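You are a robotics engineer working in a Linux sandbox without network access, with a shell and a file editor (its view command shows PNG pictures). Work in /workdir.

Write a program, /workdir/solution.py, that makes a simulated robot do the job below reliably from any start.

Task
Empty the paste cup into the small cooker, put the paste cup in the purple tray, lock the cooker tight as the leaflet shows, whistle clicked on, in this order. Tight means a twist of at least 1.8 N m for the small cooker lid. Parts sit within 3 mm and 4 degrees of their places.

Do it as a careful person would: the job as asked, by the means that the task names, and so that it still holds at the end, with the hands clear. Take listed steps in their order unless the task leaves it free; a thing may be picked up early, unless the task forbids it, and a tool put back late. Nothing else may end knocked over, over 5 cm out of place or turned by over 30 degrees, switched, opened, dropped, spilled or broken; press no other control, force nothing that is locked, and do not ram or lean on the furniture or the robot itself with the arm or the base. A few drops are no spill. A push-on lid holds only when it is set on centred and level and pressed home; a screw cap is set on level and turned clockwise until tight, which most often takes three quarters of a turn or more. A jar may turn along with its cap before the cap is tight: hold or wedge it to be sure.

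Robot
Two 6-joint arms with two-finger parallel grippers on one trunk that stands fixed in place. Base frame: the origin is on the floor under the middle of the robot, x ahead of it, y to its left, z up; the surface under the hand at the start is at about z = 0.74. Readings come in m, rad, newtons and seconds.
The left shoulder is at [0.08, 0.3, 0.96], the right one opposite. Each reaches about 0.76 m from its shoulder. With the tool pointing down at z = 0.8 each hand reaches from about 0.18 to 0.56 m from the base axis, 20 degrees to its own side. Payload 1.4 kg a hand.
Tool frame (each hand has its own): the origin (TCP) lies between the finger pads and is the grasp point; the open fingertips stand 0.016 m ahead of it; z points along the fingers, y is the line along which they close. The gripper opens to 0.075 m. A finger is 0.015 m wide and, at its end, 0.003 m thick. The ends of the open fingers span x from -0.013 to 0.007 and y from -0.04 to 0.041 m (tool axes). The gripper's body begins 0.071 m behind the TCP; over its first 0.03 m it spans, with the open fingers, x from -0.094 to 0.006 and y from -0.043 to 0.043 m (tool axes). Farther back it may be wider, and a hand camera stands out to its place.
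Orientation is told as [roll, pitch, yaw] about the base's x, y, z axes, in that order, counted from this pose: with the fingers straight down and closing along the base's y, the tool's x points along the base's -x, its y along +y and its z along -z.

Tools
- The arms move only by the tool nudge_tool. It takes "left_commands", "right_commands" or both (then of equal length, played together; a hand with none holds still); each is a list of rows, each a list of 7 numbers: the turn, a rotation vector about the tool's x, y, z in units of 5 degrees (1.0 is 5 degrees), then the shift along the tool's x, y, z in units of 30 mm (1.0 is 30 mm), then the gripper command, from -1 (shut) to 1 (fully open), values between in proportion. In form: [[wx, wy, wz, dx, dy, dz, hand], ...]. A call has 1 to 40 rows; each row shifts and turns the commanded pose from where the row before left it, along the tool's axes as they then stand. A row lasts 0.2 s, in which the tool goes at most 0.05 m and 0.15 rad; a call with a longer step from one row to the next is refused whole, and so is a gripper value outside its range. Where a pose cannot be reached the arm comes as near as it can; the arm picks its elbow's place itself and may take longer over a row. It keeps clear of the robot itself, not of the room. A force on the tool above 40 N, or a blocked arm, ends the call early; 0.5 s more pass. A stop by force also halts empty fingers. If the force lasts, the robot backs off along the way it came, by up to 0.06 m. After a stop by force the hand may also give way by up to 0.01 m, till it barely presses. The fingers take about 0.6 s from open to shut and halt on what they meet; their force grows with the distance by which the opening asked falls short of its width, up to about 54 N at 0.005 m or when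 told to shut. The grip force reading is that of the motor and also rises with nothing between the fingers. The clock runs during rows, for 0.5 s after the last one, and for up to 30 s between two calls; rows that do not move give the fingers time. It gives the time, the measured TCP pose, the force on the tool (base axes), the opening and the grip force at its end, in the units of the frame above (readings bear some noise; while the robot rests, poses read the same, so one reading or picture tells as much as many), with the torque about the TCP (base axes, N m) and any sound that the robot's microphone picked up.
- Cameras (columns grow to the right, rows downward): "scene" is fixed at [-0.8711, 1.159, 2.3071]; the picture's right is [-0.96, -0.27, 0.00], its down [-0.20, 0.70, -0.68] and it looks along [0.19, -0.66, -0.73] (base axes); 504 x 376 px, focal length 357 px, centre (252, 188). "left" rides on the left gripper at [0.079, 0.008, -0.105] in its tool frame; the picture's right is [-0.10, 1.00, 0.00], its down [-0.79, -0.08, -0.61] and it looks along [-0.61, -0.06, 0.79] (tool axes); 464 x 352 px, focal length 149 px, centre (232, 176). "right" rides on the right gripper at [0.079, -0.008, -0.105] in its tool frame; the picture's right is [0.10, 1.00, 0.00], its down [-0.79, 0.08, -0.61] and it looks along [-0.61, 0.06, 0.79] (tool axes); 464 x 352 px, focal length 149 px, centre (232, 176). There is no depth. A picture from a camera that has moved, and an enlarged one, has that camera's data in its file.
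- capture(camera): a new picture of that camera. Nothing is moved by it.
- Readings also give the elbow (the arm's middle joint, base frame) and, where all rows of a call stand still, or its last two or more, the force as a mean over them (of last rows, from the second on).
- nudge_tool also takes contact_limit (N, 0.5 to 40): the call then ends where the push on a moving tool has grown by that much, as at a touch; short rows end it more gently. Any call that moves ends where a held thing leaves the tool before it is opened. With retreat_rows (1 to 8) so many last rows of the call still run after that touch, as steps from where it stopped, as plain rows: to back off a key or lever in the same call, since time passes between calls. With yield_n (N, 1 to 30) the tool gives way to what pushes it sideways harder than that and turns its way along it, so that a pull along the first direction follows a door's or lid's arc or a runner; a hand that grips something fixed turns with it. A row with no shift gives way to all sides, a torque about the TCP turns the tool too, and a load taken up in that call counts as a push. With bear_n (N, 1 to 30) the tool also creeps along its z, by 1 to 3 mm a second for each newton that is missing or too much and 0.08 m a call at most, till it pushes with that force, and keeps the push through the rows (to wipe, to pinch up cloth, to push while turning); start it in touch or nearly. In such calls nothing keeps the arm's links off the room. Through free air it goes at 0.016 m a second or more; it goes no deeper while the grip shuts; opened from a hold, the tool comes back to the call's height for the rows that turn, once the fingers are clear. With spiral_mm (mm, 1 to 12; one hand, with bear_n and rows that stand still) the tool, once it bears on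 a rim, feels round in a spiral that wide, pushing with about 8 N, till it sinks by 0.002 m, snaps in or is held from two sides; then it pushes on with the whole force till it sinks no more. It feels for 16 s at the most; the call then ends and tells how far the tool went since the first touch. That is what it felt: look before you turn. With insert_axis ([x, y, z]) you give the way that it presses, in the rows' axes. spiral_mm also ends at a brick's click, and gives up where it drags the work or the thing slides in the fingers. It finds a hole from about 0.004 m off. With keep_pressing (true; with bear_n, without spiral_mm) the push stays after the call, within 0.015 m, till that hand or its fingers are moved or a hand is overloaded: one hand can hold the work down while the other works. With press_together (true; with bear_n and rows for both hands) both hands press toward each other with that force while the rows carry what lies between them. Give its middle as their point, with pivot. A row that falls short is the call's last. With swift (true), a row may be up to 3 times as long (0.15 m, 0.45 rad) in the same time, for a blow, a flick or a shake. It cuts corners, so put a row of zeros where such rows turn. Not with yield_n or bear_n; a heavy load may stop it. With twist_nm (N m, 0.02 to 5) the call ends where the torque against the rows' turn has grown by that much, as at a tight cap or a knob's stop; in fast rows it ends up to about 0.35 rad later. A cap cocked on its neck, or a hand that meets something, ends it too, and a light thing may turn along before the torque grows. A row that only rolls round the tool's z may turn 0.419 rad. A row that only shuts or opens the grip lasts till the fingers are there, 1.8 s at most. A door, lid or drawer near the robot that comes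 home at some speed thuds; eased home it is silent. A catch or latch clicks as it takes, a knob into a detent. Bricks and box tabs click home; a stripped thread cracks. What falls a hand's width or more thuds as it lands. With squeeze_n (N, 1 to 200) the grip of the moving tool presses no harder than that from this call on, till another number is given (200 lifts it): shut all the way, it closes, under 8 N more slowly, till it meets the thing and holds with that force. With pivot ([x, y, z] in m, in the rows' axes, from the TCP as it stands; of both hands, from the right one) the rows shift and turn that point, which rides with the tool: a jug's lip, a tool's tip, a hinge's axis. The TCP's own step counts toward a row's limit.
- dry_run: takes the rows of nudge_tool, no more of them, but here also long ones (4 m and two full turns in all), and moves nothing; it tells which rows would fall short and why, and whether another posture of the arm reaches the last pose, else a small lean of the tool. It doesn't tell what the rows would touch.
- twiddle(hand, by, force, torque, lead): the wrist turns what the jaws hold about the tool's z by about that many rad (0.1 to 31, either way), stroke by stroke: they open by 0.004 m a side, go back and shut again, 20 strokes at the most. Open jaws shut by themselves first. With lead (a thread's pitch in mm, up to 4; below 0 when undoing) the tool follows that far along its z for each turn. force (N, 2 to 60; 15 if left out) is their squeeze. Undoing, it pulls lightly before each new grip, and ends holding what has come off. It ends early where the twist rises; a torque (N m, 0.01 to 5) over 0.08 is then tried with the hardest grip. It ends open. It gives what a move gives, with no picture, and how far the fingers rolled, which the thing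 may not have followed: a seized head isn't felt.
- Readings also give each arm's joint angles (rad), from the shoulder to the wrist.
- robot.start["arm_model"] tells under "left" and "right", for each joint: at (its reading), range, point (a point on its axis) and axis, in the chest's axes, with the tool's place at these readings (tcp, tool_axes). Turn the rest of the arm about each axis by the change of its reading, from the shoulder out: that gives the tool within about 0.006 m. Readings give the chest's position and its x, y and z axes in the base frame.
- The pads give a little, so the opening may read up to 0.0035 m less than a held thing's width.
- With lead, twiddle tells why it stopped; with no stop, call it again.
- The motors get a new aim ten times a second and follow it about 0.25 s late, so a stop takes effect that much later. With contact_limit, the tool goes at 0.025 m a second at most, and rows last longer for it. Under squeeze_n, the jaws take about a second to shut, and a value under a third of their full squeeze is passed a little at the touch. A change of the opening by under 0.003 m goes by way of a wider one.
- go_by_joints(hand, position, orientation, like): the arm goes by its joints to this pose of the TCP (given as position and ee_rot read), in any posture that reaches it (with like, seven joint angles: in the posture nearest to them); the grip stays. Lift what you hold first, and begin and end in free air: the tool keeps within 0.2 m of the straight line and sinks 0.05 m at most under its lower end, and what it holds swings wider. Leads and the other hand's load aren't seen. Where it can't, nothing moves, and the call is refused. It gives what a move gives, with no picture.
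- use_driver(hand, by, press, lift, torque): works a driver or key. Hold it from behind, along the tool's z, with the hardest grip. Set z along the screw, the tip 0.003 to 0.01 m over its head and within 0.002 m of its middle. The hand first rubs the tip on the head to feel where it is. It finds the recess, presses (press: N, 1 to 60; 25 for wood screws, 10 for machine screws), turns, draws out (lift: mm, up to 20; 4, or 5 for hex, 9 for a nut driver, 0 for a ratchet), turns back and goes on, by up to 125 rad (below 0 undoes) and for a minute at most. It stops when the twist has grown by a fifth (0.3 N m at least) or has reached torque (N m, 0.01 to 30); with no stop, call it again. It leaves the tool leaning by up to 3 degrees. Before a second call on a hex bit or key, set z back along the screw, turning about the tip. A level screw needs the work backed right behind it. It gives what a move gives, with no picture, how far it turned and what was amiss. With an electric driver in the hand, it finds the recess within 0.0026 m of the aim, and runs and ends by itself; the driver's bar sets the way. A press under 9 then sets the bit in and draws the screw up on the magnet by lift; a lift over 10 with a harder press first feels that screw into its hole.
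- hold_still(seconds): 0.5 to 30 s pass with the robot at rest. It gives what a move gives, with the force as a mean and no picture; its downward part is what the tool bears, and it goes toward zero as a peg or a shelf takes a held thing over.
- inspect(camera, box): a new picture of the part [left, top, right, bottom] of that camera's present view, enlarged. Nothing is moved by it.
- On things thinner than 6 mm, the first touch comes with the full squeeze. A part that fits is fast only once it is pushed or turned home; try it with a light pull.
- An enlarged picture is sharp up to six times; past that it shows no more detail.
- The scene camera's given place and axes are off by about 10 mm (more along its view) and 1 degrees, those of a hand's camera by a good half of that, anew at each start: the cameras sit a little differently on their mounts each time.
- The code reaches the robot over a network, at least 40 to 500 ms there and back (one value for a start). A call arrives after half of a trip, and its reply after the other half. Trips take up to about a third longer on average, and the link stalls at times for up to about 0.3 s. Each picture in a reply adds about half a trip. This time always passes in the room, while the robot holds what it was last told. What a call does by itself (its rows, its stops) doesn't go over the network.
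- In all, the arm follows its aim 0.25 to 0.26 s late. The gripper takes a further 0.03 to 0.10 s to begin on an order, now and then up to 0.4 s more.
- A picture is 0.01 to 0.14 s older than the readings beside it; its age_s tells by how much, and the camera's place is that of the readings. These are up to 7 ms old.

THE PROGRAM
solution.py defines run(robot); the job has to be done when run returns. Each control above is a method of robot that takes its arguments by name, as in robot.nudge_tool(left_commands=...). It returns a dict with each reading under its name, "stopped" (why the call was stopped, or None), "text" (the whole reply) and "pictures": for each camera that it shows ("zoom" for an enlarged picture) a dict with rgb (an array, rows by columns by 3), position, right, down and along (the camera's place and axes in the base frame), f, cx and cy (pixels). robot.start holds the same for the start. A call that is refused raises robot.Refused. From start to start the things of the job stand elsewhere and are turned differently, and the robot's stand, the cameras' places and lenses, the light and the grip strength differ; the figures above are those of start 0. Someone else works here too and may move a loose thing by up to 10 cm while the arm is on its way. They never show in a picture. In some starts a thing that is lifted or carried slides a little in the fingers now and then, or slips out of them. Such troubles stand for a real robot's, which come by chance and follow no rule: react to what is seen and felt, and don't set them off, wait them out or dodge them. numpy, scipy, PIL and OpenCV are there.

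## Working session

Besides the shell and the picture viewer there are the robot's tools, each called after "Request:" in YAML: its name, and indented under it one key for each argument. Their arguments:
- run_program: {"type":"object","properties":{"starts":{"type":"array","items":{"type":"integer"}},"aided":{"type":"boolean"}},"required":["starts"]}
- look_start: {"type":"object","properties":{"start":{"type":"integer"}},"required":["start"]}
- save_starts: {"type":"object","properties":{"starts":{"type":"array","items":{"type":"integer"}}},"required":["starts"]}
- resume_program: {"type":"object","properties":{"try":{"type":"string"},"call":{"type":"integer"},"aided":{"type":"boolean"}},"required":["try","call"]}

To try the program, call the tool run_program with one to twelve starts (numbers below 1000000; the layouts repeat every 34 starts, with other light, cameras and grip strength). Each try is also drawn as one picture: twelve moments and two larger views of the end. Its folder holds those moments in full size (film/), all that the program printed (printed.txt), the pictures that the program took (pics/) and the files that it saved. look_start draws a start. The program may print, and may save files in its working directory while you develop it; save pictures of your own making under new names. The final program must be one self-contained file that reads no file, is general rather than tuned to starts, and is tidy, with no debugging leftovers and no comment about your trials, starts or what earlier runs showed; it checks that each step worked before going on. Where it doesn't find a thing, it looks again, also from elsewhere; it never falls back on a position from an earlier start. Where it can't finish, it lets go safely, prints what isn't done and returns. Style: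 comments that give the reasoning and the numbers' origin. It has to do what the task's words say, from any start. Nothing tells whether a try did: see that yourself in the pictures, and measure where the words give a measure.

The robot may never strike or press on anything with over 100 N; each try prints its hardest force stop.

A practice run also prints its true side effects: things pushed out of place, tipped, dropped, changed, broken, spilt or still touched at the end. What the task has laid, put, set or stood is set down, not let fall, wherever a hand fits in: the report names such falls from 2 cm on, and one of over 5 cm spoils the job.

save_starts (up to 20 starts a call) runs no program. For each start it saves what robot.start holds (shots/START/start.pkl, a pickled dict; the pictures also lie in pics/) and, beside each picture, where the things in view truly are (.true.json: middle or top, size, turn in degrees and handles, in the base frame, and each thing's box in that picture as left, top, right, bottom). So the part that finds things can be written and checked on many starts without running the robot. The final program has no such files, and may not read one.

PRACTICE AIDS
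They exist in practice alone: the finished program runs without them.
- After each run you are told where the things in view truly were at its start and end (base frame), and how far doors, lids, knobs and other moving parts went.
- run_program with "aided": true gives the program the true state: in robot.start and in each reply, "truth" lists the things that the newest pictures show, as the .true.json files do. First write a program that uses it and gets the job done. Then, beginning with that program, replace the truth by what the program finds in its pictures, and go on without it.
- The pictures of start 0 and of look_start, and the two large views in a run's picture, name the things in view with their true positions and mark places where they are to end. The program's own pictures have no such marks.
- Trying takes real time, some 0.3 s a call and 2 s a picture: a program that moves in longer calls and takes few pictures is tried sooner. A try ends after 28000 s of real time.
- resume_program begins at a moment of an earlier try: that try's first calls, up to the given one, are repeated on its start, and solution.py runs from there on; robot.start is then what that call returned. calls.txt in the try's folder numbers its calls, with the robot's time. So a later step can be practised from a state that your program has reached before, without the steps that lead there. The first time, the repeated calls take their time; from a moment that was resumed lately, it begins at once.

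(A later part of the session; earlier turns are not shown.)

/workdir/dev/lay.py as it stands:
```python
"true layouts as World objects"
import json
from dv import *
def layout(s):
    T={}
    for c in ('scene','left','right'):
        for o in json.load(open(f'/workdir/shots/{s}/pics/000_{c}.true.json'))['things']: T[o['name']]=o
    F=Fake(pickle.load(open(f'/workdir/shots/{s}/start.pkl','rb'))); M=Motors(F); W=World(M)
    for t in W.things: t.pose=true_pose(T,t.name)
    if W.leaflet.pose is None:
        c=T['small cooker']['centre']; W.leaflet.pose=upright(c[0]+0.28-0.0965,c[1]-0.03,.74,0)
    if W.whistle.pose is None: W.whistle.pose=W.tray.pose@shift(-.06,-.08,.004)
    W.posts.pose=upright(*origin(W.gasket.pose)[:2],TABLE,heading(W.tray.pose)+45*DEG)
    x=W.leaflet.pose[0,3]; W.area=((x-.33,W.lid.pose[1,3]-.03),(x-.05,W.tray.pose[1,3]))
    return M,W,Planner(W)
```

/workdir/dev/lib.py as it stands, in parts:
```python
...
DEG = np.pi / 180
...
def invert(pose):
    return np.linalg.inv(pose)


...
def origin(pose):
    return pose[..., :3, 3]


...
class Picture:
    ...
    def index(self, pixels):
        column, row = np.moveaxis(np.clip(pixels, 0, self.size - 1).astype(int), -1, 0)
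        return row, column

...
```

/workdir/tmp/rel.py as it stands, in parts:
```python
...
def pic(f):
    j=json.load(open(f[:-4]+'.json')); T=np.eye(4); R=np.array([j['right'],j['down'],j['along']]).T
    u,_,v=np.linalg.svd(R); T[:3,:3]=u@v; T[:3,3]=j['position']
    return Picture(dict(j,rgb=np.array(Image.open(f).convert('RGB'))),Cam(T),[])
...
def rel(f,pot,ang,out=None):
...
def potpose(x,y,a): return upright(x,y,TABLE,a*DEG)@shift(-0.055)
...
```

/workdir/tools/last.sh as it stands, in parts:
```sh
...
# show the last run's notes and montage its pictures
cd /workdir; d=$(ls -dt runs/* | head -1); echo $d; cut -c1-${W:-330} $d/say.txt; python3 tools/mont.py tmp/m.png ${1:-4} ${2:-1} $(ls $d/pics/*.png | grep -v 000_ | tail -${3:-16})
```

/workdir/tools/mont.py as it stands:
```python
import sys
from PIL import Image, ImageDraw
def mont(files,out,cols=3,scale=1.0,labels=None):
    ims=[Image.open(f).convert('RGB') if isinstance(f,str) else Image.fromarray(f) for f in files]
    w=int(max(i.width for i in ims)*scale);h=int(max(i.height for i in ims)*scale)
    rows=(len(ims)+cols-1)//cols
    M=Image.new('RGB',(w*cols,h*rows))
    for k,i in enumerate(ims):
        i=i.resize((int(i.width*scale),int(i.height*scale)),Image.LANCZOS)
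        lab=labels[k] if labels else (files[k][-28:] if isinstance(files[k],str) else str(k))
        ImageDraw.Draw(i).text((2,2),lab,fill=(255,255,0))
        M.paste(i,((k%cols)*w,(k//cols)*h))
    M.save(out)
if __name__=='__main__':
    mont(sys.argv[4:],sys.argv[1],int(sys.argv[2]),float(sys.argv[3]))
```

View /workdir/tmp/m.png

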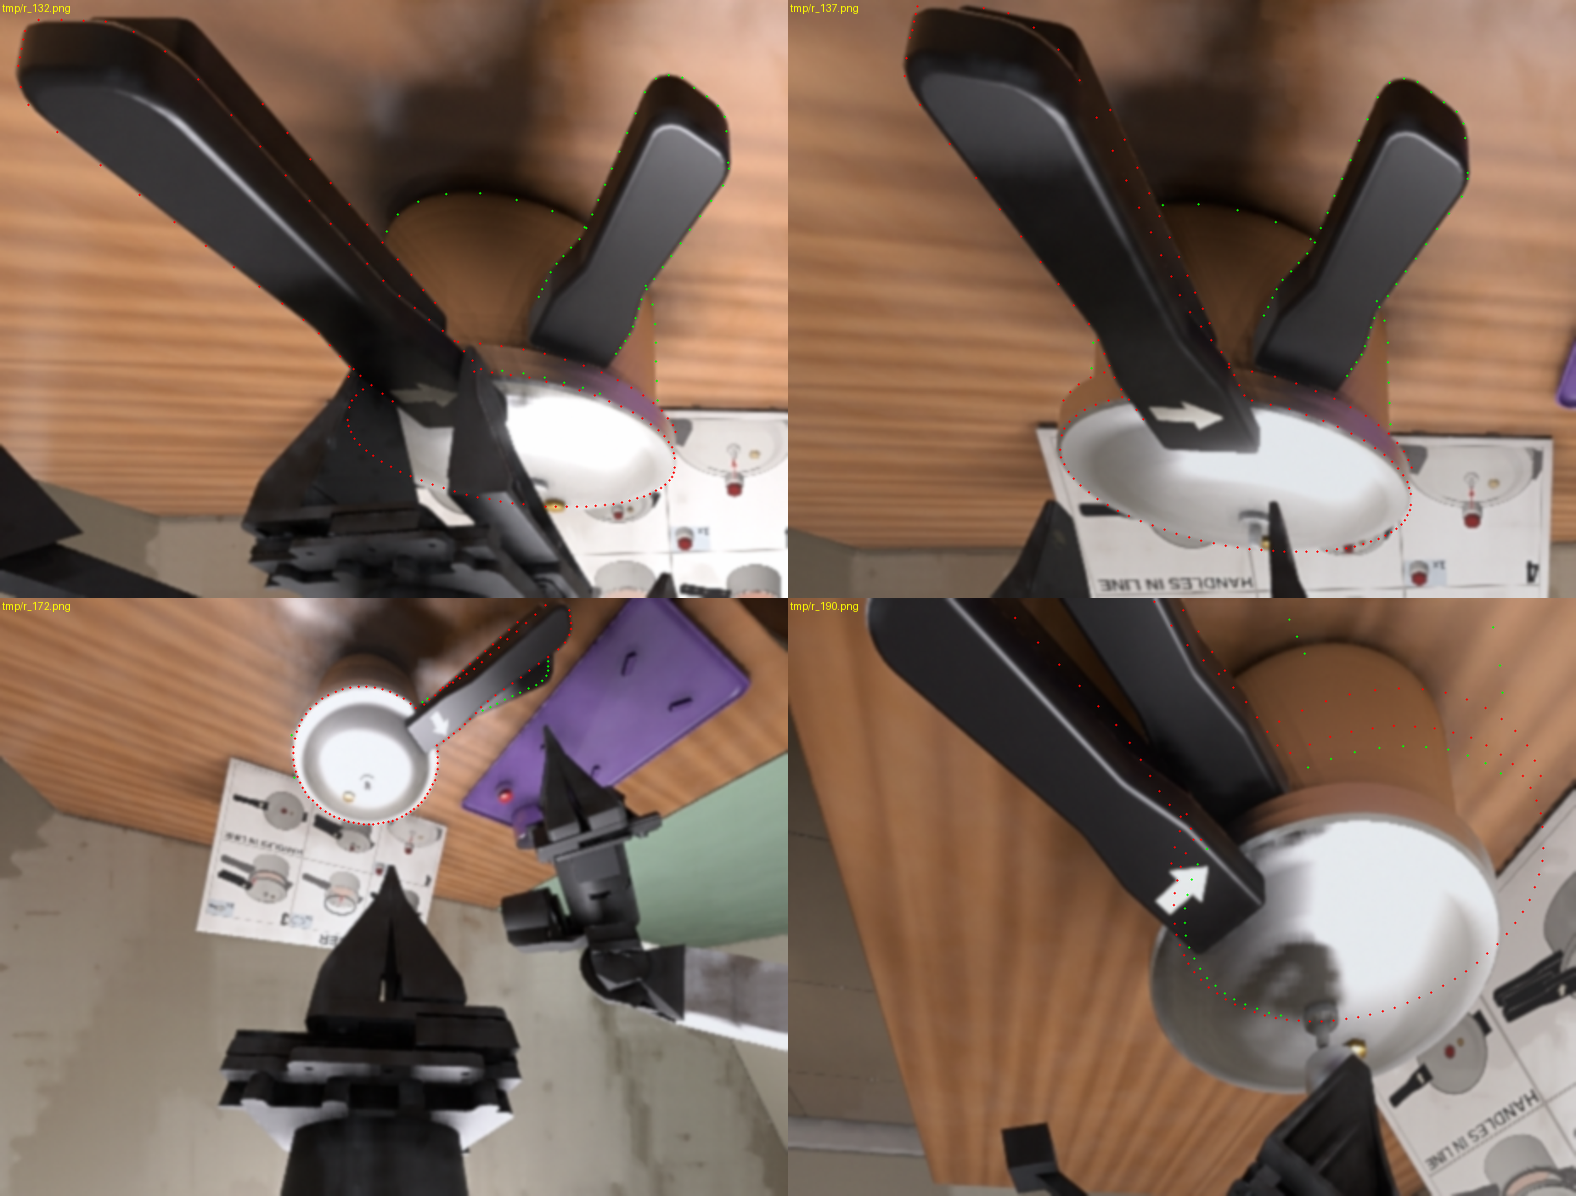

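```bash
cd /workdir && cat > tmp/rel2.py <<'EOF'
import sys; sys.path[:0]=['/workdir/tmp']
from rel import *
pots={202:(.548,-.072,3),203:(.479,.023,176),204:(.509,-.157,150),205:(.488,-.067,1),206:(.509,-.157,150),207:(.45,-.155,152),208:(.459,-.107,150),209:(.464,-.131,179),210:(.409,-.057,150),211:(.503,-.011,153),212:(.405,-.082,-169),213:(.509,-.157,150)}
for s,pp in pots.items():
    d='/workdir/runs/046_start%d/'%s
    calls=[l.split()[-1] for l in open(d+'calls.txt')]
    fs=sorted(glob.glob(d+'pics/*.png'))[3:]
    idx=[i for i,c in enumerate(calls) if c in('capture','inspect')]
    k=calls.index('dry_run'); m=max(j for j,i in enumerate(idx) if i<k)
    print(s,''.join(c[0] for c in calls[idx[m]-32:idx[m]+1]), 'view az', round((np.arctan2(*origin(invert(potpose(*pp))@pic(fs[m]).arm.T)[1::-1]))/DEG-36))
    for j,a in ((m-2,36),(m-1,36),(m,28)): rel(fs[j],potpose(*pp),a)
EOF
OMP_NUM_THREADS=1 python3 tmp/rel2.py | sed 's/.*pics.//'
```

```text
202 nnnnnncncninnnnnnnnncinninininnni view az 96
124_zoom.png score 17 30 angle 36.3 pitch(handle down) -2.2 roll -0.9 xyz [-2.6 -1.6  7.7]
126_zoom.png score 19 32 angle 37.3 pitch(handle down) -0.9 roll -1.3 xyz [-1.3 -3.1 -1.3]
130_zoom.png score 27 34 angle 29.5 pitch(handle down) -0.2 roll 0.0 xyz [-0.  -1.5 -1.2]
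203 nincninnnnnncinnnnninnininininnni view az -112
104_zoom.png score 45 31 angle 36.4 pitch(handle down) -2.9 roll -0.9 xyz [0.6 0.4 2.7]
106_zoom.png score 44 32 angle 36.4 pitch(handle down) -0.5 roll -0.0 xyz [-0.4  0.5 -0. ]
111_zoom.png score 45 39 angle 28.0 pitch(handle down) -0.2 roll 0.4 xyz [-0.6 -0.3  0.5]
204 niinnnincninnnnnncinnnininininnni view az -20
121_zoom.png score 24 16 angle 35.3 pitch(handle down) 0.4 roll -2.0 xyz [-0.   5.5 15.4]
123_zoom.png score 45 26 angle 36.5 pitch(handle down) -0.8 roll 0.3 xyz [-2.6 -0.7 -3.3]
127_zoom.png score 46 25 angle 30.6 pitch(handle down) 0.2 roll -0.6 xyz [-1.1 -2.2  0.9]
205 nncinnnnnncncninnnnnncininininnni view az 96
146_zoom.png score 13 35 angle 35.9 pitch(handle down) 0.1 roll -0.0 xyz [-3.6 -8.6 -3.5]
148_zoom.png score 16 30 angle 37.5 pitch(handle down) 0.1 roll 0.7 xyz [ -1.6  -9.7 -10. ]
153_zoom.png score 20 23 angle 28.8 pitch(handle down) -1.2 roll -2.1 xyz [-0.7 -7.1 -8. ]
206 nnnncinnninininininninininininnni view az -24
130_zoom.png score 44 25 angle 36.7 pitch(handle down) 1.5 roll -0.3 xyz [-2.8  0.  -0.1]
132_zoom.png score 45 26 angle 36.0 pitch(handle down) 1.1 roll -0.1 xyz [-1.6  0.4  0.3]
137_zoom.png score 47 27 angle 26.8 pitch(handle down) 4.9 roll 1.0 xyz [-1.1 -0.6  5.6]
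207 nnnnncncninnnnnncinnnnininininnni view az -36
175_zoom.png score 16 2 angle 39.1 pitch(handle down) -2.3 roll 0.8 xyz [1.  4.4 0.6]
177_zoom.png score 16 3 angle 36.4 pitch(handle down) 0.4 roll -0.6 xyz [0.6 1.5 1.5]
181_zoom.png score 13 3 angle 29.3 pitch(handle down) 2.5 roll -0.8 xyz [-0.8  2.8  6. ]
208 iinnnincninnnnnncinnninninininnni view az -24
108_zoom.png score 44 25 angle 36.5 pitch(handle down) -2.5 roll -0.3 xyz [-1.   1.3  0.3]
110_zoom.png score 45 26 angle 36.8 pitch(handle down) 0.4 roll 0.3 xyz [-2.4  0.6 -1. ]
115_zoom.png score 45 28 angle 33.3 pitch(handle down) -0.2 roll -3.9 xyz [-0.5  2.2  5.6]
209 iinnnincninnnnncinnnnnininininnni view az -114
118_zoom.png score 43 33 angle 36.1 pitch(handle down) -2.6 roll 0.2 xyz [ 3.8  1.1 -0.7]
120_zoom.png score 45 33 angle 36.6 pitch(handle down) 0.3 roll 0.4 xyz [-0.  -0.3  0.8]
125_zoom.png score 45 40 angle 33.6 pitch(handle down) -1.9 roll 0.6 xyz [ 7.1  7.1 -7.7]
210 nncncncncncncninnnnncinninininnni view az -25
147_zoom.png score 42 24 angle 35.9 pitch(handle down) -1.3 roll 1.4 xyz [-1.2  2.2  4.2]
150_zoom.png score 42 25 angle 36.8 pitch(handle down) -0.1 roll -0.5 xyz [-3.9  0.7 -1.9]
154_zoom.png score 45 28 angle 27.7 pitch(handle down) 1.1 roll 0.7 xyz [-2.5  0.6  0.1]
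211 nnnincninnnnncinnnnninininininnni view az -32
191_zoom.png score 39 26 angle 36.6 pitch(handle down) 0.1 roll -0.4 xyz [-2.6  1.6 -2.3]
193_zoom.png score 37 26 angle 36.5 pitch(handle down) -0.2 roll -0.6 xyz [-3.1  2.  -2.3]
198_zoom.png score 39 31 angle 28.1 pitch(handle down) 0.1 roll -0.1 xyz [-2.7  1.4 -2.5]
212 nnnnncnncninnnnnnncinnininininnni view az -116
175_zoom.png score 44 29 angle 37.0 pitch(handle down) -3.1 roll -0.9 xyz [ 1.1 -0.2  3.1]
178_zoom.png score 45 29 angle 36.9 pitch(handle down) -0.8 roll -0.6 xyz [ 0.5  1.1 -1.3]
182_zoom.png score 45 34 angle 29.0 pitch(handle down) -0.6 roll -0.2 xyz [-0.1  0.9 -0.8]
213 incninnnnncncninnnnncinninininnni view az -47
136_zoom.png score 36 31 angle 37.1 pitch(handle down) -1.6 roll -0.3 xyz [-0.2  2.6  0.8]
138_zoom.png score 36 31 angle 37.3 pitch(handle down) 0.1 roll -0.6 xyz [-1.7  2.5 -1.7]
143_zoom.png score 40 36 angle 37.1 pitch(handle down) 0.6 roll 0.6 xyz [-3.4  2.1 -3.9]
```

```bash
cd /workdir && P=runs/046_start204/pics && ls $P | grep png | tail -28 | tr '\n' ' '; awk '{printf "%s", substr($4,1,1)}' runs/046_start204/calls.txt; python3 tools/mont.py tmp/m.png 4 0.85 $(ls $P/*.png | tail -24 | head -16)
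```

```text
112_zoom.png 116_zoom.png 118_zoom.png 121_zoom.png 123_zoom.png 127_zoom.png 170_right.png 174_right.png 176_zoom.png 183_right.png 185_left.png 187_right.png 189_right.png 192_zoom.png 198_right.png 201_right.png 204_right.png 206_right.png 208_right.png 211_zoom.png 216_right.png 218_right.png 221_right.png 223_zoom.png 228_right.png 230_right.png 233_right.png 235_zoom.png iincncninnnncncninnnninnnicnnnnnninnciinnnnnnnciinncninnnninnciniiniiniinnnincninnnnnncinnnininininnninnnnnnnndndndndndndndndndndndndndnnnnncnncninnnnncncncncninnnnncncnncncncninnnncncncninnnncncncnin
```

View /workdir/tmp/m.png

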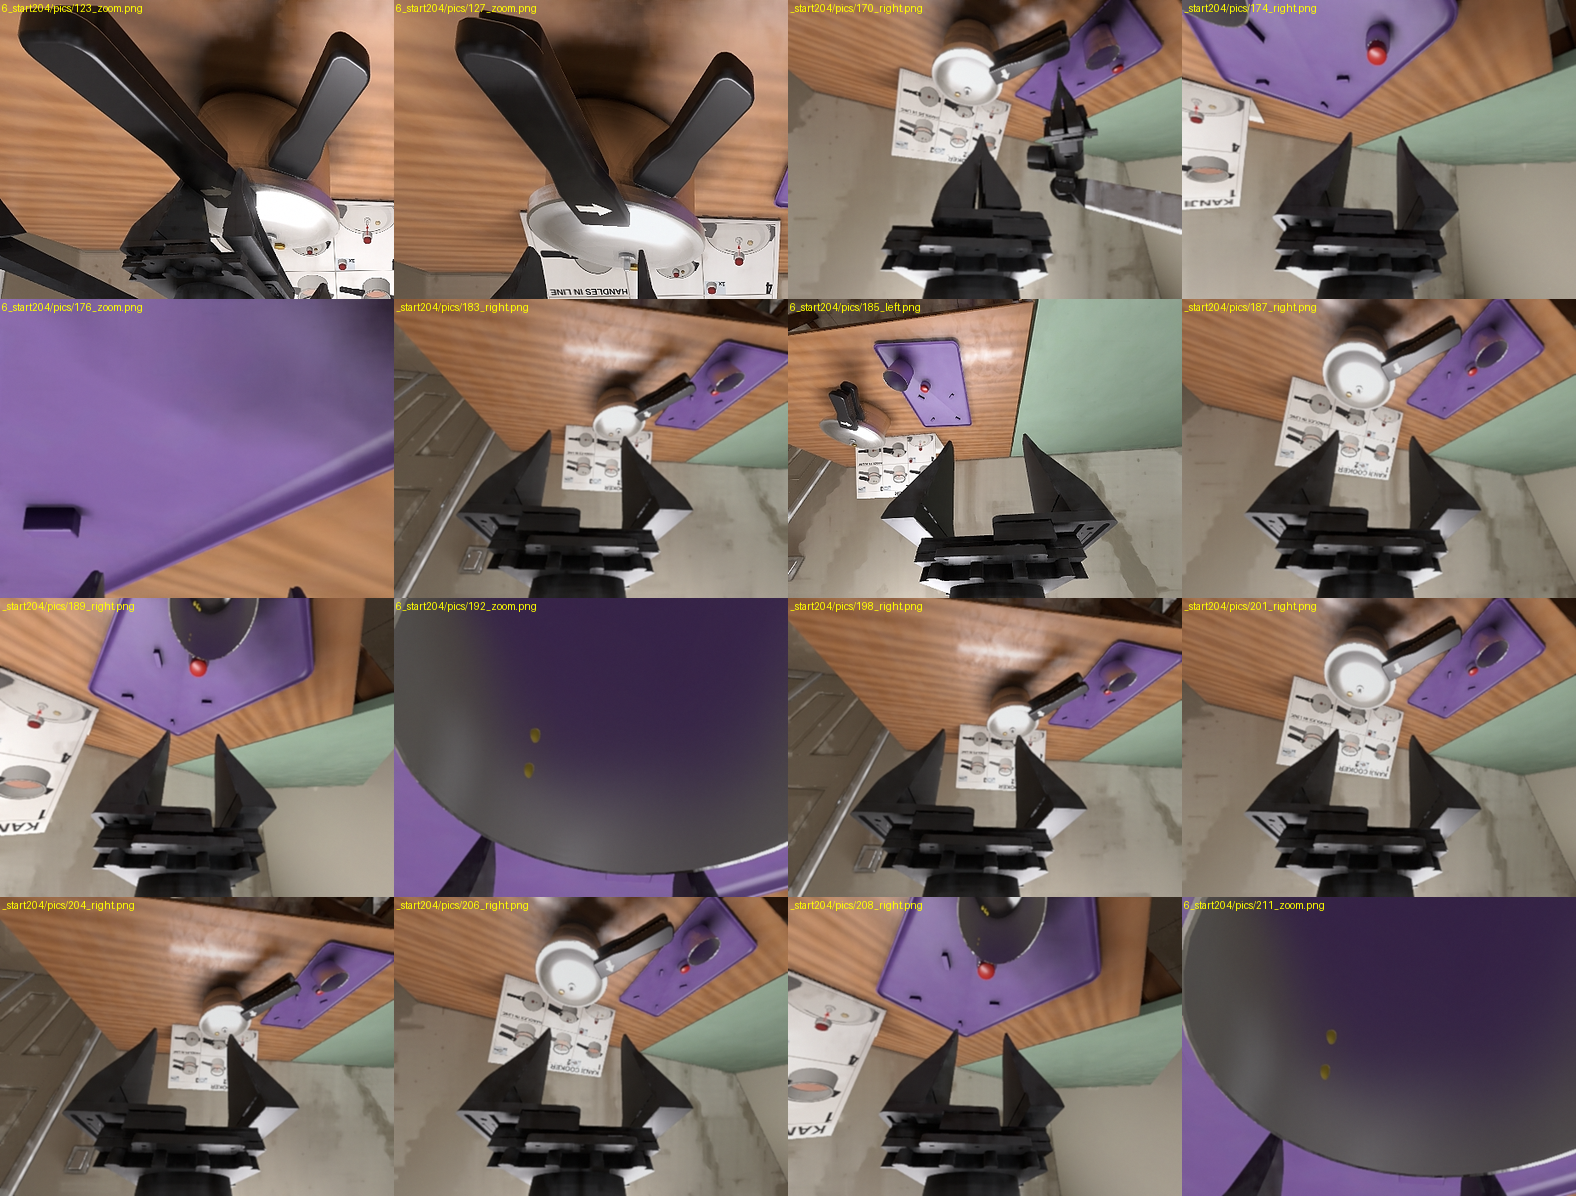

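```bash
cd /workdir && cat dev/replay.py | head -60; sed -n 150,270p src/20_arm.py
```

```text
"replay.py rundir from to [things] [-v n,n]: the vision again on logged pictures; from must be a step start"
import sys,re; sys.path[:0]=['/workdir/dev']
from dv import *
def restore(d,n,M,W):
    S=pickle.load(open(d+'/state%03d.pkl'%n,'rb')); W.cov,W.area=S['cov'],S['area']; by={x.name:x for x in (*W.things,*M.arms)}
    for a,x in zip(M.arms,S['arms']): a.__dict__.update(x)
    T=S['things']
    if len(T)==7: T=T[:6]+[(None,None,False,0,[])]+T[6:]; W.cov=np.insert(np.insert(W.cov,[36]*6,0,0),[36]*6,0,1)
    for t,(t.pose,p,t.hidden,t.weight,t.spots,*more) in zip(W.things,T): t.parent=by.get(p); t.handled,t.full=more or (False,False)
SKIP=None
def steps(d): return [(int(m[1]),m[2]) for m in re.finditer(r'^ *(\d+) +[\d.]+ (survey|empty_cup|stow_cup|seat_gasket|set_lid|tighten|click_whistle)',open(d+'/say.txt').read(),re.M)]
def replay(d,a,b,names=None,show=(),hook=None,quiet=False):
    L=pickle.load(open(d+'/log.pkl','rb')); pics={e['n']:e for e in L['log']}
    L['start']['pictures']=None; F=Fake(L['start']); M=Motors(F); W=World(M); P=Planner(W); a and restore(d,a,M,W); by={t.name:t for t in W.things}; ims=[]; out=[]
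    moves=dict(L.get('moves',[])); text=open(d+'/say.txt').read().splitlines(); picking=None; pushed=False
    if not a:
        for e in L['log'][:2]: at(F,M,e); W.calibrate(M.arms[e['h']=='right'])
        W.leaflet.pose=true_pose(L['log'][-1]['truth'],'leaflet')
    for l in text:
        m=re.match(r' *(\d+) +[\d.]+ +(.*)',l)
        if not m: continue
        n,w=int(m[1]),m[2].split()
        if n<a or n>b or not w: continue
        for k in sorted(moves):
            if k<=n:
                r=moves.pop(k)
                if k>a: M.take({**r,'text':''})
        if w[0]=='pick': picking=by[w[2]]
        if w[0]=='LOST': t=by[w[1]]; t.pose=t.parent=None
        if w[0]=='lower' and w[1]=='lid': W.gasket.hidden=True
        if w[0]=='jaws' and w[2]=='0' and picking:
            arm=M.arms[w[1]=='r']; t=picking; t.handled=True; picking=None; tools=P.holds[t].tools.reshape(-1,4,4); here=invert(t.world())@arm.tool()
            tool=tools[np.argmin(length(difference(here,tools)*[1,1,1,5,5,5]))]
            if 'moves' in L: grip=invert(here); grip=shift(y=-(grip@tool)[1,3])@grip
            else: grip=invert(invert(t.world())@shift(z=.002*(t is W.gasket))@t.world()@tool)
            W.put(t,arm.tool()@grip,slip(1.8,1,.6),arm)
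        if w[0]=='push': pushed=True
        if w[0]=='look_at' and pushed: pushed=False; W.loosen(W.pot,spread(0,3,3,0)); W.put(W.lid,W.pot.world()@upright(0,0,LID_SEAT,0),spread(.5,3,1,1),W.pot)
        if w[0]=='release':
            t=by[w[1]]; sup=by.get(w[2]) if len(w)>2 else None
            if sup is None: W.put(t,upright(*origin(t.world())[:2],W.floor(t.world()),heading(t.world())),spread(.3,3,4,.5))
            else: W.put(t,t.world(),spread(2,2,2,2),sup)
        if w[0] in('+','MISS') and n>a and n in pics:
            e=pics[n]; t=by[w[2]]; arm=M.arms[e['h']=='right']
            if 'pic' not in e:
                for x in pics.values(): x.pop('pic',None)
                at(F,M,e); e['pic']=W.shoot(arm)
            if SKIP and SKIP(W,e,t): continue
            W.note=None; W.scores=''; t0=time.time(); ok=W.find(e['pic'],t); T=true_pose(e['truth'],t.name) if NAMES[t.name] in e['fresh'] else None
            if hook: hook(W,e,t,ok)
            if n in show: ims=[x for x in ims if x[0]!=n]+[(n,overlay(W,e['pic'],e['cam']['rgb'],[x for x in W.things[1:6] if not x.hidden]))]
            if names and t.name not in names: continue
            o=''
            if t.pose is not None and T is not None:
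                sup=W.lid if t is W.whistle else W.pot; S=true_pose(e['truth'],sup.name); er=(origin(t.world())-origin(T))*1e3
                low=place(t.world(),t.skin)[:,2].min(); er[2]=(low-T[2,3])*1e3
                o='err(%.1f,%.1f,%.1f) l%.1f/%s'%(*er,lean(t.world())/DEG,e['truth'][NAMES[t.name]].get('tilt'))+(' y%.1f'%(wrap(2*(heading(t.world())-heading(T)))/DEG/2) if t.turns else '')
                if t is not sup and length(origin(T-S)[:2])<.03: o+=' REL(%.1f,%.1f)'%tuple(er[:2]-origin(sup.world()-S)[:2]*1e3)
            out.append('%d %s %s %s%s s%.1f %s %s'%(n,'+' if ok else 'MISS',e['h'][0],t.name,'*' if t.holder() else '',0 if t.pose is None else W.visible(e['pic'],t,t.world())[1],o,'' if W.note is None else ' '.join('%.2f/%.2f'%x for x in W.note[0])+' !%d'%W.note[1])+' %s %.1fs'%(W.scores,time.time()-t0))
            if not quiet: print(out[-1],flush=True)
        self.bias = self.bias + surprise - 0.7 * scatter
        self.lag = np.clip(self.lag + 0.1 * scatter * driven, 0.6 * LAG, 1.6 * LAG)


def paced(arm, path, pace):
    """Resample a joint path into rows that start and end gently; pace 1 is about 0.2 m a second."""
    tools = arm.tool(path)
    steps = difference(tools[:-1], tools[1:])
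    cost = np.max([length(steps[:, :3]) / 0.13, length(steps[:, 3:]) / 0.04,
                   abs(np.diff(path, axis=0)).max(1) / 0.16], axis=0) + 1e-9
    way = np.r_[0, np.cumsum(cost)]
    count = int(way[-1] / pace) + 3
    speed = np.minimum(np.minimum(np.arange(count) + 1, count - np.arange(count)), 3)
    marks = np.cumsum(speed) / speed.sum() * way[-1]
    return np.transpose([np.interp(marks, way, joint) for joint in path.T])


def as_calls(commands, rest):
    """The arguments of the robot's calls for {arm: joint commands} and some rows of rest."""
    count, steps = max(map(len, commands.values())) + rest, {}
    for arm, goals in commands.items():
        poses = arm.tool(np.vstack([arm.command, *goals])[np.minimum(np.arange(count + 1), len(goals))])
        steps[arm] = difference(poses[:-1], poses[1:])
    # A row may turn 0.15 rad and go 0.05 m; longer ones are cut into equal parts. A call takes 40 rows.
    parts = np.max([np.maximum(length(s[:, :3]) / 0.145, length(s[:, 3:]) / 0.048) for s in steps.values()], 0)
    rows = {arm: [] for arm in steps}
    for arm, (index, n) in itertools.product(steps, enumerate(parts.astype(int) + 1)):
        spin, way = steps[arm][index, :3] / n, steps[arm][index, 3:] / n
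        for part in range(n):
            along = Rotation.from_rotvec(-spin * part).apply(way)
            rows[arm].append(np.r_[spin / (5 * DEG), along / 0.03, 2 * arm.opening / OPEN - 1].tolist())
    return [{arm.name + "_commands": rows[arm][first:first + 40] for arm in rows}
            for first in range(0, max(map(len, rows.values())), 40)]


class Motors:
    """Sends joint commands to the robot as rows and keeps the arms' readings up to date."""

    def __init__(self, robot):
        self.robot = robot
        self.arms = [Arm(robot.start, name) for name in ("left", "right")]
        self.heard = ""

    def take(self, reply):
        for arm in self.arms:
            before = arm.q
            arm.read(reply)
            arm.travel += abs(arm.q - before)
        self.heard += " ".join(line for line in reply["text"].splitlines() if "heard" in line)

    def send(self, commands, rest=1):
        """Play {arm: joint commands} together, then rest for some rows."""
        calls = as_calls(commands, rest)
        for arm, goals in commands.items():
            arm.command = goals[-1]
        for call in calls:
            reply = self.robot.nudge_tool(**call)
            self.take(reply)
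            self.check(reply, commands)

    def check(self, reply, arms):
        """A stop takes the command back to the readings. An arm that would meet the robot falls short without one."""
        notes = {line.split()[0]: line for line in reply["text"].splitlines() if "would meet" in line}
        for arm in arms:
            if reply["stopped"] or notes:
                arm.command = arm.reading.copy() if reply["stopped"] else arm.aim(arm.q)
            if "body" in notes.get(arm.name, ""):
                arm.snags.append(arm.q)
        if reply["stopped"]:
            raise Trouble(reply["stopped"])
        if notes:
            raise NoWay("an arm came too close to the robot")

    def follow(self, paths, pace=1.0, touch=False):
        """Move along {arm: joint path}. With `touch` the arm may end in contact, which teaches nothing."""
        plans = {arm: arm.commands(paced(arm, np.vstack([arm.q, path]), pace)) for arm, path in paths.items()}
        self.send({arm: plan[0] for arm, plan in plans.items()})
        if not touch:
            for arm, (_, driven) in plans.items():
                arm.learn(driven)

    def shove(self, paths):
        """Press the hands toward each other along short paths, in so few rows that no arm stands as if blocked.

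        Their commands lead them so far that they overlap, which the robot allows only up to a point.
        """
        commands = {arm: np.linspace(arm.command, arm.commands(path)[0][-1], 3)[1:] for arm, path in paths.items()}
        if "would meet" in self.robot.dry_run(**as_calls(commands, 0)[0])["text"]:
            raise NoWay("the hands cannot press any harder")
        self.send(commands, rest=0)

    def adjust(self, arm, change):
        """Move joints by tiny angles: each must first take up its friction lag in that direction."""
        way, lead = np.sign(change), arm.lead()
        lead = np.where(way == 0, lead, way * np.maximum(0.9 * arm.lag, way * lead))
        self.send({arm: [arm.aim(arm.q + change, lead)]})
        arm.learn(way)

    def sink(self, arm, point, depth):
        """Lower a point of the tool at 2 cm a second with the shoulder alone.

        Whatever friction does, the point then stays on one known arc. Each millimetre that it is
        stopped short presses with about 0.4 N.
        """
        angles = np.linspace(0, -depth / arm.jacobian(arm.q, point)[2, 1], int(abs(depth) / 0.004) + 2)
        self.send({arm: [arm.aim(arm.q + angle * SHOULDER, arm.lag * SHOULDER) for angle in angles]})

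    def exert(self, arm, force, point):
        """Change the force that a point of the tool exerts, in a few even steps."""
        before = arm.sag(arm.q)
        arm.force, arm.point = force, point
        goal = np.clip(arm.command + arm.sag(arm.q) - before, *arm.limits)
        self.send({arm: np.linspace(arm.command, goal, 5)[1:]})

    def jaws(self, arm, opening):
        """Set the opening while the arm rests without pushing."""
        arm.opening = opening
        try:
            self.send({arm: [arm.aim(arm.q)]}, rest=3)
        except Trouble:  # the jolt of letting go of something fixed can halt the fingers
            self.send({arm: [arm.aim(arm.q)]}, rest=3)
```

```bash
cd /workdir && cat dev/mock.py | cut -c1-260; cat dev/h_trace.py | cut -c1-220
```

```text
"kinematic mock: python3 dev/mock.py [-v] [-d] starts"
import sys; sys.path[:0]=['/workdir/dev']
from lay import *
import traceback, io, contextlib
DROP=next((a[2:] for a in sys.argv if a[:2]=='-x'),None)
low=lambda t:place(t.world(),t.skin)[:,2].min() if lean(t.world())>.7 else origin(t.world())[2]
BLANK=np.zeros((352,464,3),np.uint8)
WHISTLE_SEAT=.037
class Mock:
    class Refused(Exception): pass
    def __init__(s,n,disturb):
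        s.M,s.W,s.P=layout(n%34); s.start=s.M.robot.start; s.t=0; s.n=0; s.pics=0; s.rng=np.random.default_rng(n); s.cpu=time.process_time(); s.notes=[]; s.T={t.name:t for t in s.W.things}
        for a in s.M.arms: a.cmd=a.tool(); a.frozen=False
        s.victim=s.T[s.rng.choice(['cup','pot','gasket','lid','whistle'])] if disturb else None; s.drop=s.T[DROP] if DROP else None; s.fall=s.rng.integers(1,25); s.snapped=False; s.poured=False; s.worst={}
    def support(s,t):
        W=s.W; p=t.world(); rel=lambda b: length((origin(p)-origin(b.world()))[:2])
        if t is W.gasket and rel(W.pot)<0.02: return W.pot,TABLE+POT_TOP
        if t is W.lid and rel(W.pot)<0.02: return W.pot,TABLE+LID_SEAT+0.009*(rel(W.pot)>0.0045)
        if t is W.whistle and rel(W.lid)<0.01: return W.lid,origin(W.lid.world())[2]+WHISTLE_SEAT+0.0095*(rel(W.lid)>0.004)
        return None,W.floor(origin(p))
    def disturb(s,a):
        v=s.victim
        if v is None or v.parent is not None or s.t<12 or length(origin(a.tool())-origin(v.world()))>0.2: return
        for _ in range(200):
            d=s.rng.uniform(-.1,.1,2); p=shift(*d)@v.pose@turn(2,s.rng.uniform(-.3,.3))
            if .04<length(d)<.1 and s.P.room_at(v,p[None])[0]>0.01 and s.W.in_tray(origin(p))==s.W.in_tray(origin(v.pose)) and p[0,3]<s.W.area[1][0]+0.02:
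                v.pose=p; s.notes.append('moved %s t%.0f'%(v.name,s.t)); break
        s.victim=None
    def nudge_tool(s,**kw):
        if s.n>260: raise TimeoutError
        W=s.W; text=''; stopped=None; rows={a:kw[a.name+'_commands'] for a in s.M.arms if a.name+'_commands' in kw}; n=len(next(iter(rows.values()))); assert 1<=n<=40
        for i in range(n):
            for a,r in rows.items():
                r=np.array(r[i]); assert length(r[:3])*5*DEG<=.15 and length(r[3:6])*.03<=.05 and abs(r[6])<=1
                a.cmd=a.cmd@small_move(np.r_[r[:3]*5*DEG,r[3:6]*.03]); c=a.solve(a.cmd); held=W.held(a)
                if a.slack(c)<-.01*DEG: s.notes.append('limit %s call %d'%(a.name,s.n+1))
                a.force,a.point=(held.weight*UP,place(held.pose,held.centre)[0]) if held else (np.zeros(3),np.zeros(3))
                lead=c-a.sag(a.q)-a.q; q=np.where(abs(lead)>LAG*1.2,c-a.sag(a.q)-np.sign(lead)*LAG*s.rng.uniform(.8,1.2,6),a.q); old=a.q; a.q=q; a.frozen=False
                if held and held is s.drop and (s.poured or held is not W.cup) and low(held)>TABLE+.04 and (held is not W.cup or lean(held.world())<.1):
                    s.fall-=1
                    if s.fall<0:
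                        for _ in range(500):
                            p=upright(*(origin(held.world())[:2]+s.rng.normal(size=2)*.06),TABLE,s.rng.uniform(0,7)); p[2,3]=W.floor(origin(p)); p=p@shift(-.02,0,.014 if held is W.whistle else .0247)@turn(1,np.pi/2)
                            if s.P.room_at(held,p[None])[0]>0.002 and gap(W.tray,W.tray.world(),balls(place(p,held.skin),0.))>0: break
                        held.pose,held.parent=p,None; s.notes.append('fell(%.2f,%.2f,%d)'%(*origin(p)[:2],np.arctan2(p[1,2],p[0,2])/DEG)); s.drop=held=None; stopped='left the tool'
                if held:
                    down=getattr(a,'down',None)
                    if down and low(held)<down[0]+.001:
                        ang=heading(a.cmd@invert(down[2])); b=shift(*origin(a.tool(down[1])@held.pose))
                        a.q=a.solve(b@turn(2,ang*(abs(ang)>3*DEG))@invert(b)@a.tool(down[1]))
                    else:
                        sup,z=s.support(held); a.down=None
                        if z>low(held) and origin(a.tool()-a.tool(old))[2]<0:
                            a.q=a.q+SHOULDER*(z-low(held))/a.jacobian(a.q,origin(held.pose))[2,1]; a.down=(z,a.q,a.cmd)
                            pass
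                    if held is W.whistle and length(origin(held.world()-W.lid.world())[:2])<.004 and origin(held.world()-W.lid.world())[2]<.041 and not s.snapped: s.snapped=True; text+='heard: snap'
                    if held is W.cup and lean(held.world())>100*DEG: s.poured=True
                a.lastc=c
                if a.width<.001 and W.lid.parent is W.pot:
                    tip=place(invert(W.pot.world())@a.tool(),PUSH_POINT[None])[0]
                    was=place(invert(W.pot.world())@a.tool(old),PUSH_POINT[None])[0]
                    if was[0]>.1 and (was[2]<.095 and tip[1]>-.014 and was[1]<0 or .1<was[2]<.13 and tip[1]<.014 and was[1]>0): a.q=old; a.frozen=True; tip=was
                    if .1<tip[2]<.13 and tip[1]>0 and tip[0]>.1: W.lid.pose=upright(0,0,LID_SEAT,min(heading(W.lid.pose),max(0,np.arctan2(tip[1]-.014,tip[0])-.1*a.frozen)))
                o=(r[6]+1)/2*OPEN
                if held and o>s.P.holds[held].width+.003:
                    sup,z=s.support(held); p=held.world(); off=low(held)-z
                    if off>.003: s.notes.append('%s fell %.0f'%(held.name,off*1e3))
                    p=shift(z=-off)@p if lean(p)>.7 else upright(*origin(p)[:2],z-.003*(held is W.gasket and sup is W.pot),heading(p)); held.parent=sup; held.pose=p if sup is None else invert(sup.world())@p
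                    if sup: s.notes.append('%s%.1f'%(held.name[0],length(held.pose[:2,3])*1e3)+('/%.1f'%(heading(held.pose)/DEG) if held.turns else ''))
                    else: s.notes.append(held.name[0].upper()+'_'*int(lean(p)>.7)+'%d'%s.n)
                    held=None; a.down=False
                if held is W.lid and getattr(a,'down',None) and s.support(held)[0]: p=held.world(); held.pose=invert(a.tool())@upright(*origin(p)[:3],heading(p))
                if not held and o==0 and a.width>.002:
                    for t,h in s.P.holds.items():
                        if length(origin(t.world()@h.tools)-origin(a.tool())).min()<.011 and not t.holder(): t.pose=invert(a.tool())@t.world(); t.parent=a; held=t; z=invert(t.pose); k=np.degrees(np.arctan2(-z[2,0],-z[2,2])); s.notes+=['%s@%d'%(t.name[0],k)]*in
                a.width=s.P.holds[held].width if held else o
                s.disturb(a)
                if i%2==0:
                    oth=s.P.other(a); tch=[t for t in W.things if t.name not in('tray','leaflet','posts')]
                    near=[t for t in tch if length(origin(t.world())-origin(a.tool()))<t.size+.03]
                    room=s.P.clearance(a,a.q,a.width,held,None,touch=near,others=s.P.bulk(oth,oth.q))
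                    if room<0 and not (a.width<.001 and oth.width<.001 and room>-.012): s.worst[s.n+1]=min(room,s.worst.get(s.n+1,0))
            if stopped:
                for a in rows: a.cmd=a.tool()
                break
        s.t+=.2*n+.8; s.n+=1; r={'stopped':stopped,'text':text,'time_s':s.time()}
        for a in s.M.arms:
            T=a.tool(); k=a.name+'_'
            r.update({k+'position':origin(T),k+'ee_rot':Rotation.from_matrix((T@DOWN)[:3,:3]).as_euler('xyz'),k+'width':a.width,k+'wrist_torque':[0,0,2.5*a.frozen],k+'contact_force':[0,0,0]})
        return r
    def time(s): return s.t+time.process_time()-s.cpu
    def capture(s,camera,box=None):
        s.n+=1; s.pics+=1; s.t+=.8; L=s.start['pictures'][camera]; k=1 if box is None else 464/(box[2]-box[0]); b=box or [0,0]
        return {'text':'','pictures':{camera:dict(rgb=BLANK,f=L['f']*k,cx=(L['cx']-b[0])*k,cy=(L['cy']-b[1])*k)}}
    inspect=capture
def adopt(W,pic,t):
    T=MOCK.T[t.name]; p=T.world()@shift(*MOCK.rng.normal(size=3)*[.0003,.0003,0])
    if not t.turns and t.pose is not None and lean(invert(p)@t.world())<.5: p=p@turn(2,heading(invert(p)@t.world()))
    elif t.side and lean(p)>.7: p=p@turn(2,np.arctan2(-p[2,1],-p[2,0]))
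    if t.pose is None: t.parent=None
    t.pose=np.eye(4); t.pose=invert(t.world())@p; return True
def track(W,pic,t,slack,drops=()):
    T=MOCK.T[t.name].world(); rows,share=W.visible(pic,t,t.world())
    return share>.2 and len(rows)>=14 and lean(invert(T)@t.world())<.5 and length(origin(T)-origin(t.world()))<.004+3*max([x[3] for x in slack],default=-1) and adopt(W,pic,t)
def detect(W,pic,t):
    T=MOCK.T[t.name].world(); eye=origin(pic.arm.camera())
    if not t.edges: return adopt(W,pic,t)
    rows,share=W.visible(pic,t,T); t.fallen|=bool(lean(T)>1)
    return length(origin(T)-eye)<1.6*(eye[2]-TABLE) and share>.55 and (not t.turns or (rows[:,0]>.095).sum()>14) and adopt(W,pic,t)
def squeeze(J,roles,poses):
    MOCK.W.lid.pose=upright(0,0,LID_SEAT,0); J.motors.follow({a:J.plan.line(a,t) for a,t in poses(0,0).items()},.15,touch=True); MOCK.t+=25; return np.zeros(2),2.7
def place_leaflet(W,pics): W.leaflet.pose=MOCK.T['leaflet'].world()
World.place_leaflet=place_leaflet; Job.squeeze=squeeze; World.track=track; World.detect=detect; World.calibrate=lambda W,a:True
V='-v' in sys.argv
if V:
    G=dict(vars(lib)); src=open('/workdir/dev/h_trace.py').read().split('#CUT')[0]
    lib.PUSH_FORCE=0
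    class RR: truth={}; fresh=[]; n=property(lambda s:MOCK.n); last=property(lambda s:{'time_s':MOCK.time()})
    G.update(say=print); exec(src,G); G['R']=RR(); G['PICS']=False
if __name__=='__main__':
  for n in [int(a) for a in sys.argv[1:] if a[0]!='-'] or range(34):
    MOCK=Mock(n,'-d' in sys.argv); out=io.StringIO()
    try:
        with contextlib.redirect_stdout(sys.stdout if V else out): lib.run(MOCK)
    except Exception: print(traceback.format_exc()[-900:])
    print(n,'t%.0f c%d p%d'%(MOCK.time(),MOCK.n,MOCK.pics),' '.join(dict.fromkeys(MOCK.notes)),dict(list({k:round(v*1e3) for k,v in MOCK.worst.items()}.items())[:5]) or '','|',out.getvalue().replace('\n',' ').replace('Trouble: ','').replace('All steps are done
# ---- dev: trace
import traceback, json as _json
NAMES={'tray':'purple tray','lid':'small cooker lid','pot':'small cooker','cup':'paste cup','gasket':'gasket','whistle':'red-topped whistle','leaflet':'leaflet'}
def true_pose(truth,name):
    o=truth.get(NAMES.get(name))
    if o is None or name=='leaflet': return None
    a=o['yaw']*DEG; off={'pot':0.054,'lid':0.0625}.get(name,0); x,y=o['centre'][0]-off*np.cos(a),o['centre'][1]-off*np.sin(a)
    return upright(x,y,o['foot_top_z'][0],a if name in('pot','lid','tray') else 0)
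def fm(v,k=1e3,n=1): return '('+','.join(('%.'+str(n)+'f')%(x*k) for x in np.ravel(v))+')'
def nm(a): return a.name if hasattr(a,'name') else ('goal:'+nm(a.support) if isinstance(a,Goal) else ('%.3g'%a if isinstance(a,float) else (a if isinstance(a,str) else '')))
R=None; J=None; DEPTH=[0]; PICS=True
def stamp(): return '%3d %5.1f '%(R.n,R.last['time_s'])+' '*DEPTH[0]
def traced(cls,name,after=None,pre=True):
    f=getattr(cls,name)
    def g(self,*a,**k):
        if pre: say(stamp()+name,*[nm(x) for x in a])
        DEPTH[0]+=1
        try: r=f(self,*a,**k)
        except Trouble as t:
            if not getattr(t,'said',0): t.said=1; say(stamp()+'TROUBLE',t)
            raise
        finally: DEPTH[0]-=1
        if after:
            o=after(self,r,*a,**k)
            if o: say(stamp()+o)
        return r
    setattr(cls,name,g)
def dots(im,px,col,s,r=1.0):
    for u,v in px:
        if abs(u)<3000 and abs(v)<3000: cv2.circle(im,(int(round((u*s-.5)*16)),int(round((v*s-.5)*16))),int(r*16),col,-1,cv2.LINE_AA,4)
def a_find(W,ok,pic,t):
    if not PICS: return ('+' if ok else 'MISS')+' %s %s'%(pic.arm.name[0],t.name)+('' if t.pose is None else ' s%.2f'%W.visible(pic,t,t.world())[1]) if not ok and t.pose is not None and W.visible(pic,t,t.world())[1]>.1 e
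    e=R.log[-1]
    if 'im' not in e.keys():
        im=cv2.resize(e['cam']['rgb'],None,fx=2,fy=2,interpolation=cv2.INTER_CUBIC); m=cv2.resize(np.isinf(pic.free).astype(np.uint8),None,fx=2,fy=2,interpolation=cv2.INTER_NEAREST)
        im[cv2.morphologyEx(m,cv2.MORPH_GRADIENT,np.ones((2,2)))>0]=(0,255,255); 
        for x in R.log: x.pop('im',None)
        e['im']=im
    share=0
    if t.pose is not None:
        rows,share=W.visible(pic,t,t.world())
        if len(rows): dots(e['im'],pic.project(invert(pic.arm.camera())@t.world(),rows[:,:3])[0],(0,255,0) if ok else (255,0,0),2)
    cv2.imwrite('v%03d.jpg'%e['n'],e['im'][...,::-1],[1,88])
    if not ok and share<.3 and e['box'] is None: return
    T=true_pose(R.truth,t.name) if NAMES[t.name] in R.fresh else None; o=''
    if t.pose is not None:
        P=t.world(); o=' at'+fm(origin(P),1,4)+('y%.1f'%(heading(P)/DEG) if t.turns else '')+' l%.1f'%(lean(P)/DEG)
        tr=R.truth.get(NAMES[t.name],{})
        if T is not None and tr.get('tilt',0)>3: o+=' tilt%d mid'%tr['tilt']+fm(place(P,(t.skin.min(0)+t.skin.max(0))[None]/2)[0]-tr['centre'])
        elif T is not None: o+=' err'+fm(origin(P)-origin(T))+('y%.1f'%(((heading(P)-heading(T))/DEG+90)%180-90) if t.turns else '')
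    n=getattr(W,'note',None); W.note=None
    return '%s %s %s s%.1f%s %s'%('+' if ok else 'MISS',pic.arm.name[0],t.name,share,o,'' if n is None else ' '.join('%.2f/%.2f'%x for x in n[0])+' !%d'%n[1])
def a_settle(H,r,arm,point,goal,allowed): return 'settled '+fm(allowed@(place(arm.tool(),point[None])[0]-goal),1)
def a_straight(H,r,arm,tool,*a,**k): return 'straight %s to%s miss%s rot%s'%(arm.name[0],fm(origin(tool),1,3),fm(origin(arm.tool())-origin(tool)),fm(difference(tool,arm.tool())[:3],1/DEG))
def a_travel(H,r,arm,*qs): return 'travel %s %s t%d miss%s'%(arm.name[0],fm(origin(arm.tool()),1,3),np.arccos(-arm.tool()[2,2])/DEG,fm(min((arm.q-q for q in qs),key=length),1/DEG))
def rel(arm):
    W=J.world; t=W.held(arm)
    if t is None: return ''
    b=W.lid if t is W.whistle else W.pot; P=t.world(); d=origin(P)-origin(b.world())
    return ' %s rel%s l%.1f'%(t.name,fm(d),lean(P)/DEG)+(' y%.1f'%(heading(invert(b.world())@P)/DEG) if t.turns else '') if length(d[:2])<.03 else ' z%.4f'%P[2,3]
traced(World,'detect',lambda W,ok,pic,t:'detect %s %s '%(t.name,ok)+' '.join('%.2f,%.2f,%.2f,%d'%x for x in getattr(W,'scores',[]) if isinstance(x,tuple))[:100]+(' l%.0f'%(lean(t.world())/DEG) if ok else '') if t.handled
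traced(World,'find',a_find,False); traced(Hands,'settle',a_settle,False); traced(Hands,'straight',a_straight,False); traced(Hands,'travel',a_travel,False)
traced(Motors,'adjust',lambda M,r,arm,c:'adjust'+fm(c,1/DEG,2)+rel(arm),False)
traced(Motors,'jaws',lambda M,r,arm,o:'jaws %s %.0f -> %.1f'%(arm.name[0],o*1e3,arm.width*1e3)+rel(arm),False)
traced(Motors,'exert',lambda M,r,arm,l,p:'lean %.1f%s F%s %s'%(l[2],rel(arm),fm(arm.wrench[3:],1),M.heard),False)
traced(Motors,'sink',lambda M,r,arm,p,d:'sink %.1f%s F%s lead%s %s'%(d*1e3,rel(arm),fm(arm.wrench[3:],1),fm(arm.lead(),1/DEG),M.heard),False)
def a_follow(M,r,paths,*a,**k):
    if all(length(a.force[:2])>0 for a in M.arms):
        P=J.world.pot.world(); return 'push %.1fN '%length(M.arms[0].force)+' '.join('%s tip%s tw%.2f F%s'%(a.name[0],fm(place(invert(P)@a.tool(),PUSH_POINT[None]),1e3,0),a.wrench[2]+np.cross(origin(a.tool())-origin(P),a
traced(Motors,'follow',a_follow,False)
traced(Job,'squeeze',lambda J,r,*a:'SQUEEZED %s twist %.2f'%(fm(r[0],1/DEG),r[1]),False)
def a_seated(H,r,t,s,h,*a):
    P=invert(s.world())@t.world(); return 'SEATED %s %s %s up %.1f tilt %.1f yaw %.1f'%(r,t.name,fm(origin(P)[:2]),(P[2,3]-h)*1e3,lean(P)/DEG,heading(P)/DEG)
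traced(Job,'seated',a_seated,False)
traced(Hands,'secure',lambda H,r,a,t:None if r else 'INSECURE %s %s w%.1f'%(t.name,fm(origin(invert(t.pose))-t.taken),a.width*1e3),False)
for n in 'search look_at pick carry lower release set_down recover'.split(): traced(Hands,n)
for n in 'survey empty_cup stow_cup seat_gasket set_lid tighten click_whistle check_cup'.split(): traced(Job,n)
_init=Job.__init__
def _job(self,robot):
    global J; J=self; _init(self,robot)
Job.__init__=_job
#CUT
# state is saved at each step's start; RESUME = (run dir, call) goes on from there
RESUME=None
ARM=('q','foot','play','reading','offset','mount','command','lag','bias','force','point','opening','width','travel','wrench','snags')
def dump(step):
    W=J.world; pickle.dump(dict(step=step,start=R.start0,arms=[{k:getattr(a,k) for k in ARM} for a in J.arms],cov=W.cov,area=W.area,truth=R.truth,rng=W.random,fall=J.fall,
        things=[(t.pose,getattr(t.parent,'name',None),t.hidden,t.weight,t.spots,t.handled,t.full) for t in W.things],fallen=[t.fallen for t in W.things],taken=[t.taken for t in W.things],lost=[t.lost for t in W.things]),
_work=Job.work
def work(self,steps):
    global RESUME
    if RESUME:
        S=RESUME; RESUME=None; W=self.world; W.cov,W.area=S['cov'],S['area']; by={x.name:x for x in (*W.things,*self.arms)}
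        W.random=S.get('rng',W.random); self.fall=S.get('fall')
        for t,f in zip(W.things,S.get('fallen',[])): t.fallen=f
        for t,f in zip(W.things,S.get('taken',[])): t.taken=f
        for t,f in zip(W.things,S.get('lost',[])): t.lost=f
        for a,d in zip(self.arms,S['arms']): a.__dict__.update(d)
        for t,(t.pose,p,t.hidden,t.weight,t.spots,t.handled,t.full) in zip(W.things,S['things']): t.parent=by.get(p)
        steps=steps[[s[0].__name__ for s in steps].index(S['step']):]
    return _work(self,steps)
Job.work=work
LIMIT=4; _recover=Hands.recover
def recover(self,needed,again):
    global LIMIT; LIMIT-=1
    if LIMIT<0: raise SystemExit('too many troubles')
    for a in self.arms:
        t=self.world.held(a)
        if t and a.width<.002: say(stamp()+'LOST',t.name,fm(origin(t.world()),1,3))
    return _recover(self,needed,again)
Hands.recover=recover
def saving(name):
    f=getattr(Job,name)
    def g(self): dump(name); return f(self)
    g.__name__=name; setattr(Job,name,g)
for n in 'survey empty_cup stow_cup seat_gasket set_lid tighten click_whistle check_cup'.split(): saving(n)
_run=run
def run(robot):
    global R,RESUME; R=Rec(robot); t0=_time.time(); R.start0=robot.start
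    if RESUME:
        R.replay(RESUME[0],RESUME[-1]); R.n=RESUME[1]; RESUME=pickle.load(open('/workdir/runs/%s/state%03d.pkl'%RESUME[:2],'rb')); R.start=R.start0=RESUME['start']; R.truth=RESUME['truth']; R.last=R.start
    try: _run(R)
    except SystemExit: say('ABORTED')
    except BaseException: say(traceback.format_exc()); raise
    finally:
        for x in R.log: x.pop('im',None)
        R.save(); say('real %.0f s, %d calls, %d pictures'%(_time.time()-t0,R.n,len(R.log)),{k:round(v) for k,v in R.t.items()},'cpu %.0f'%_time.process_time())
```

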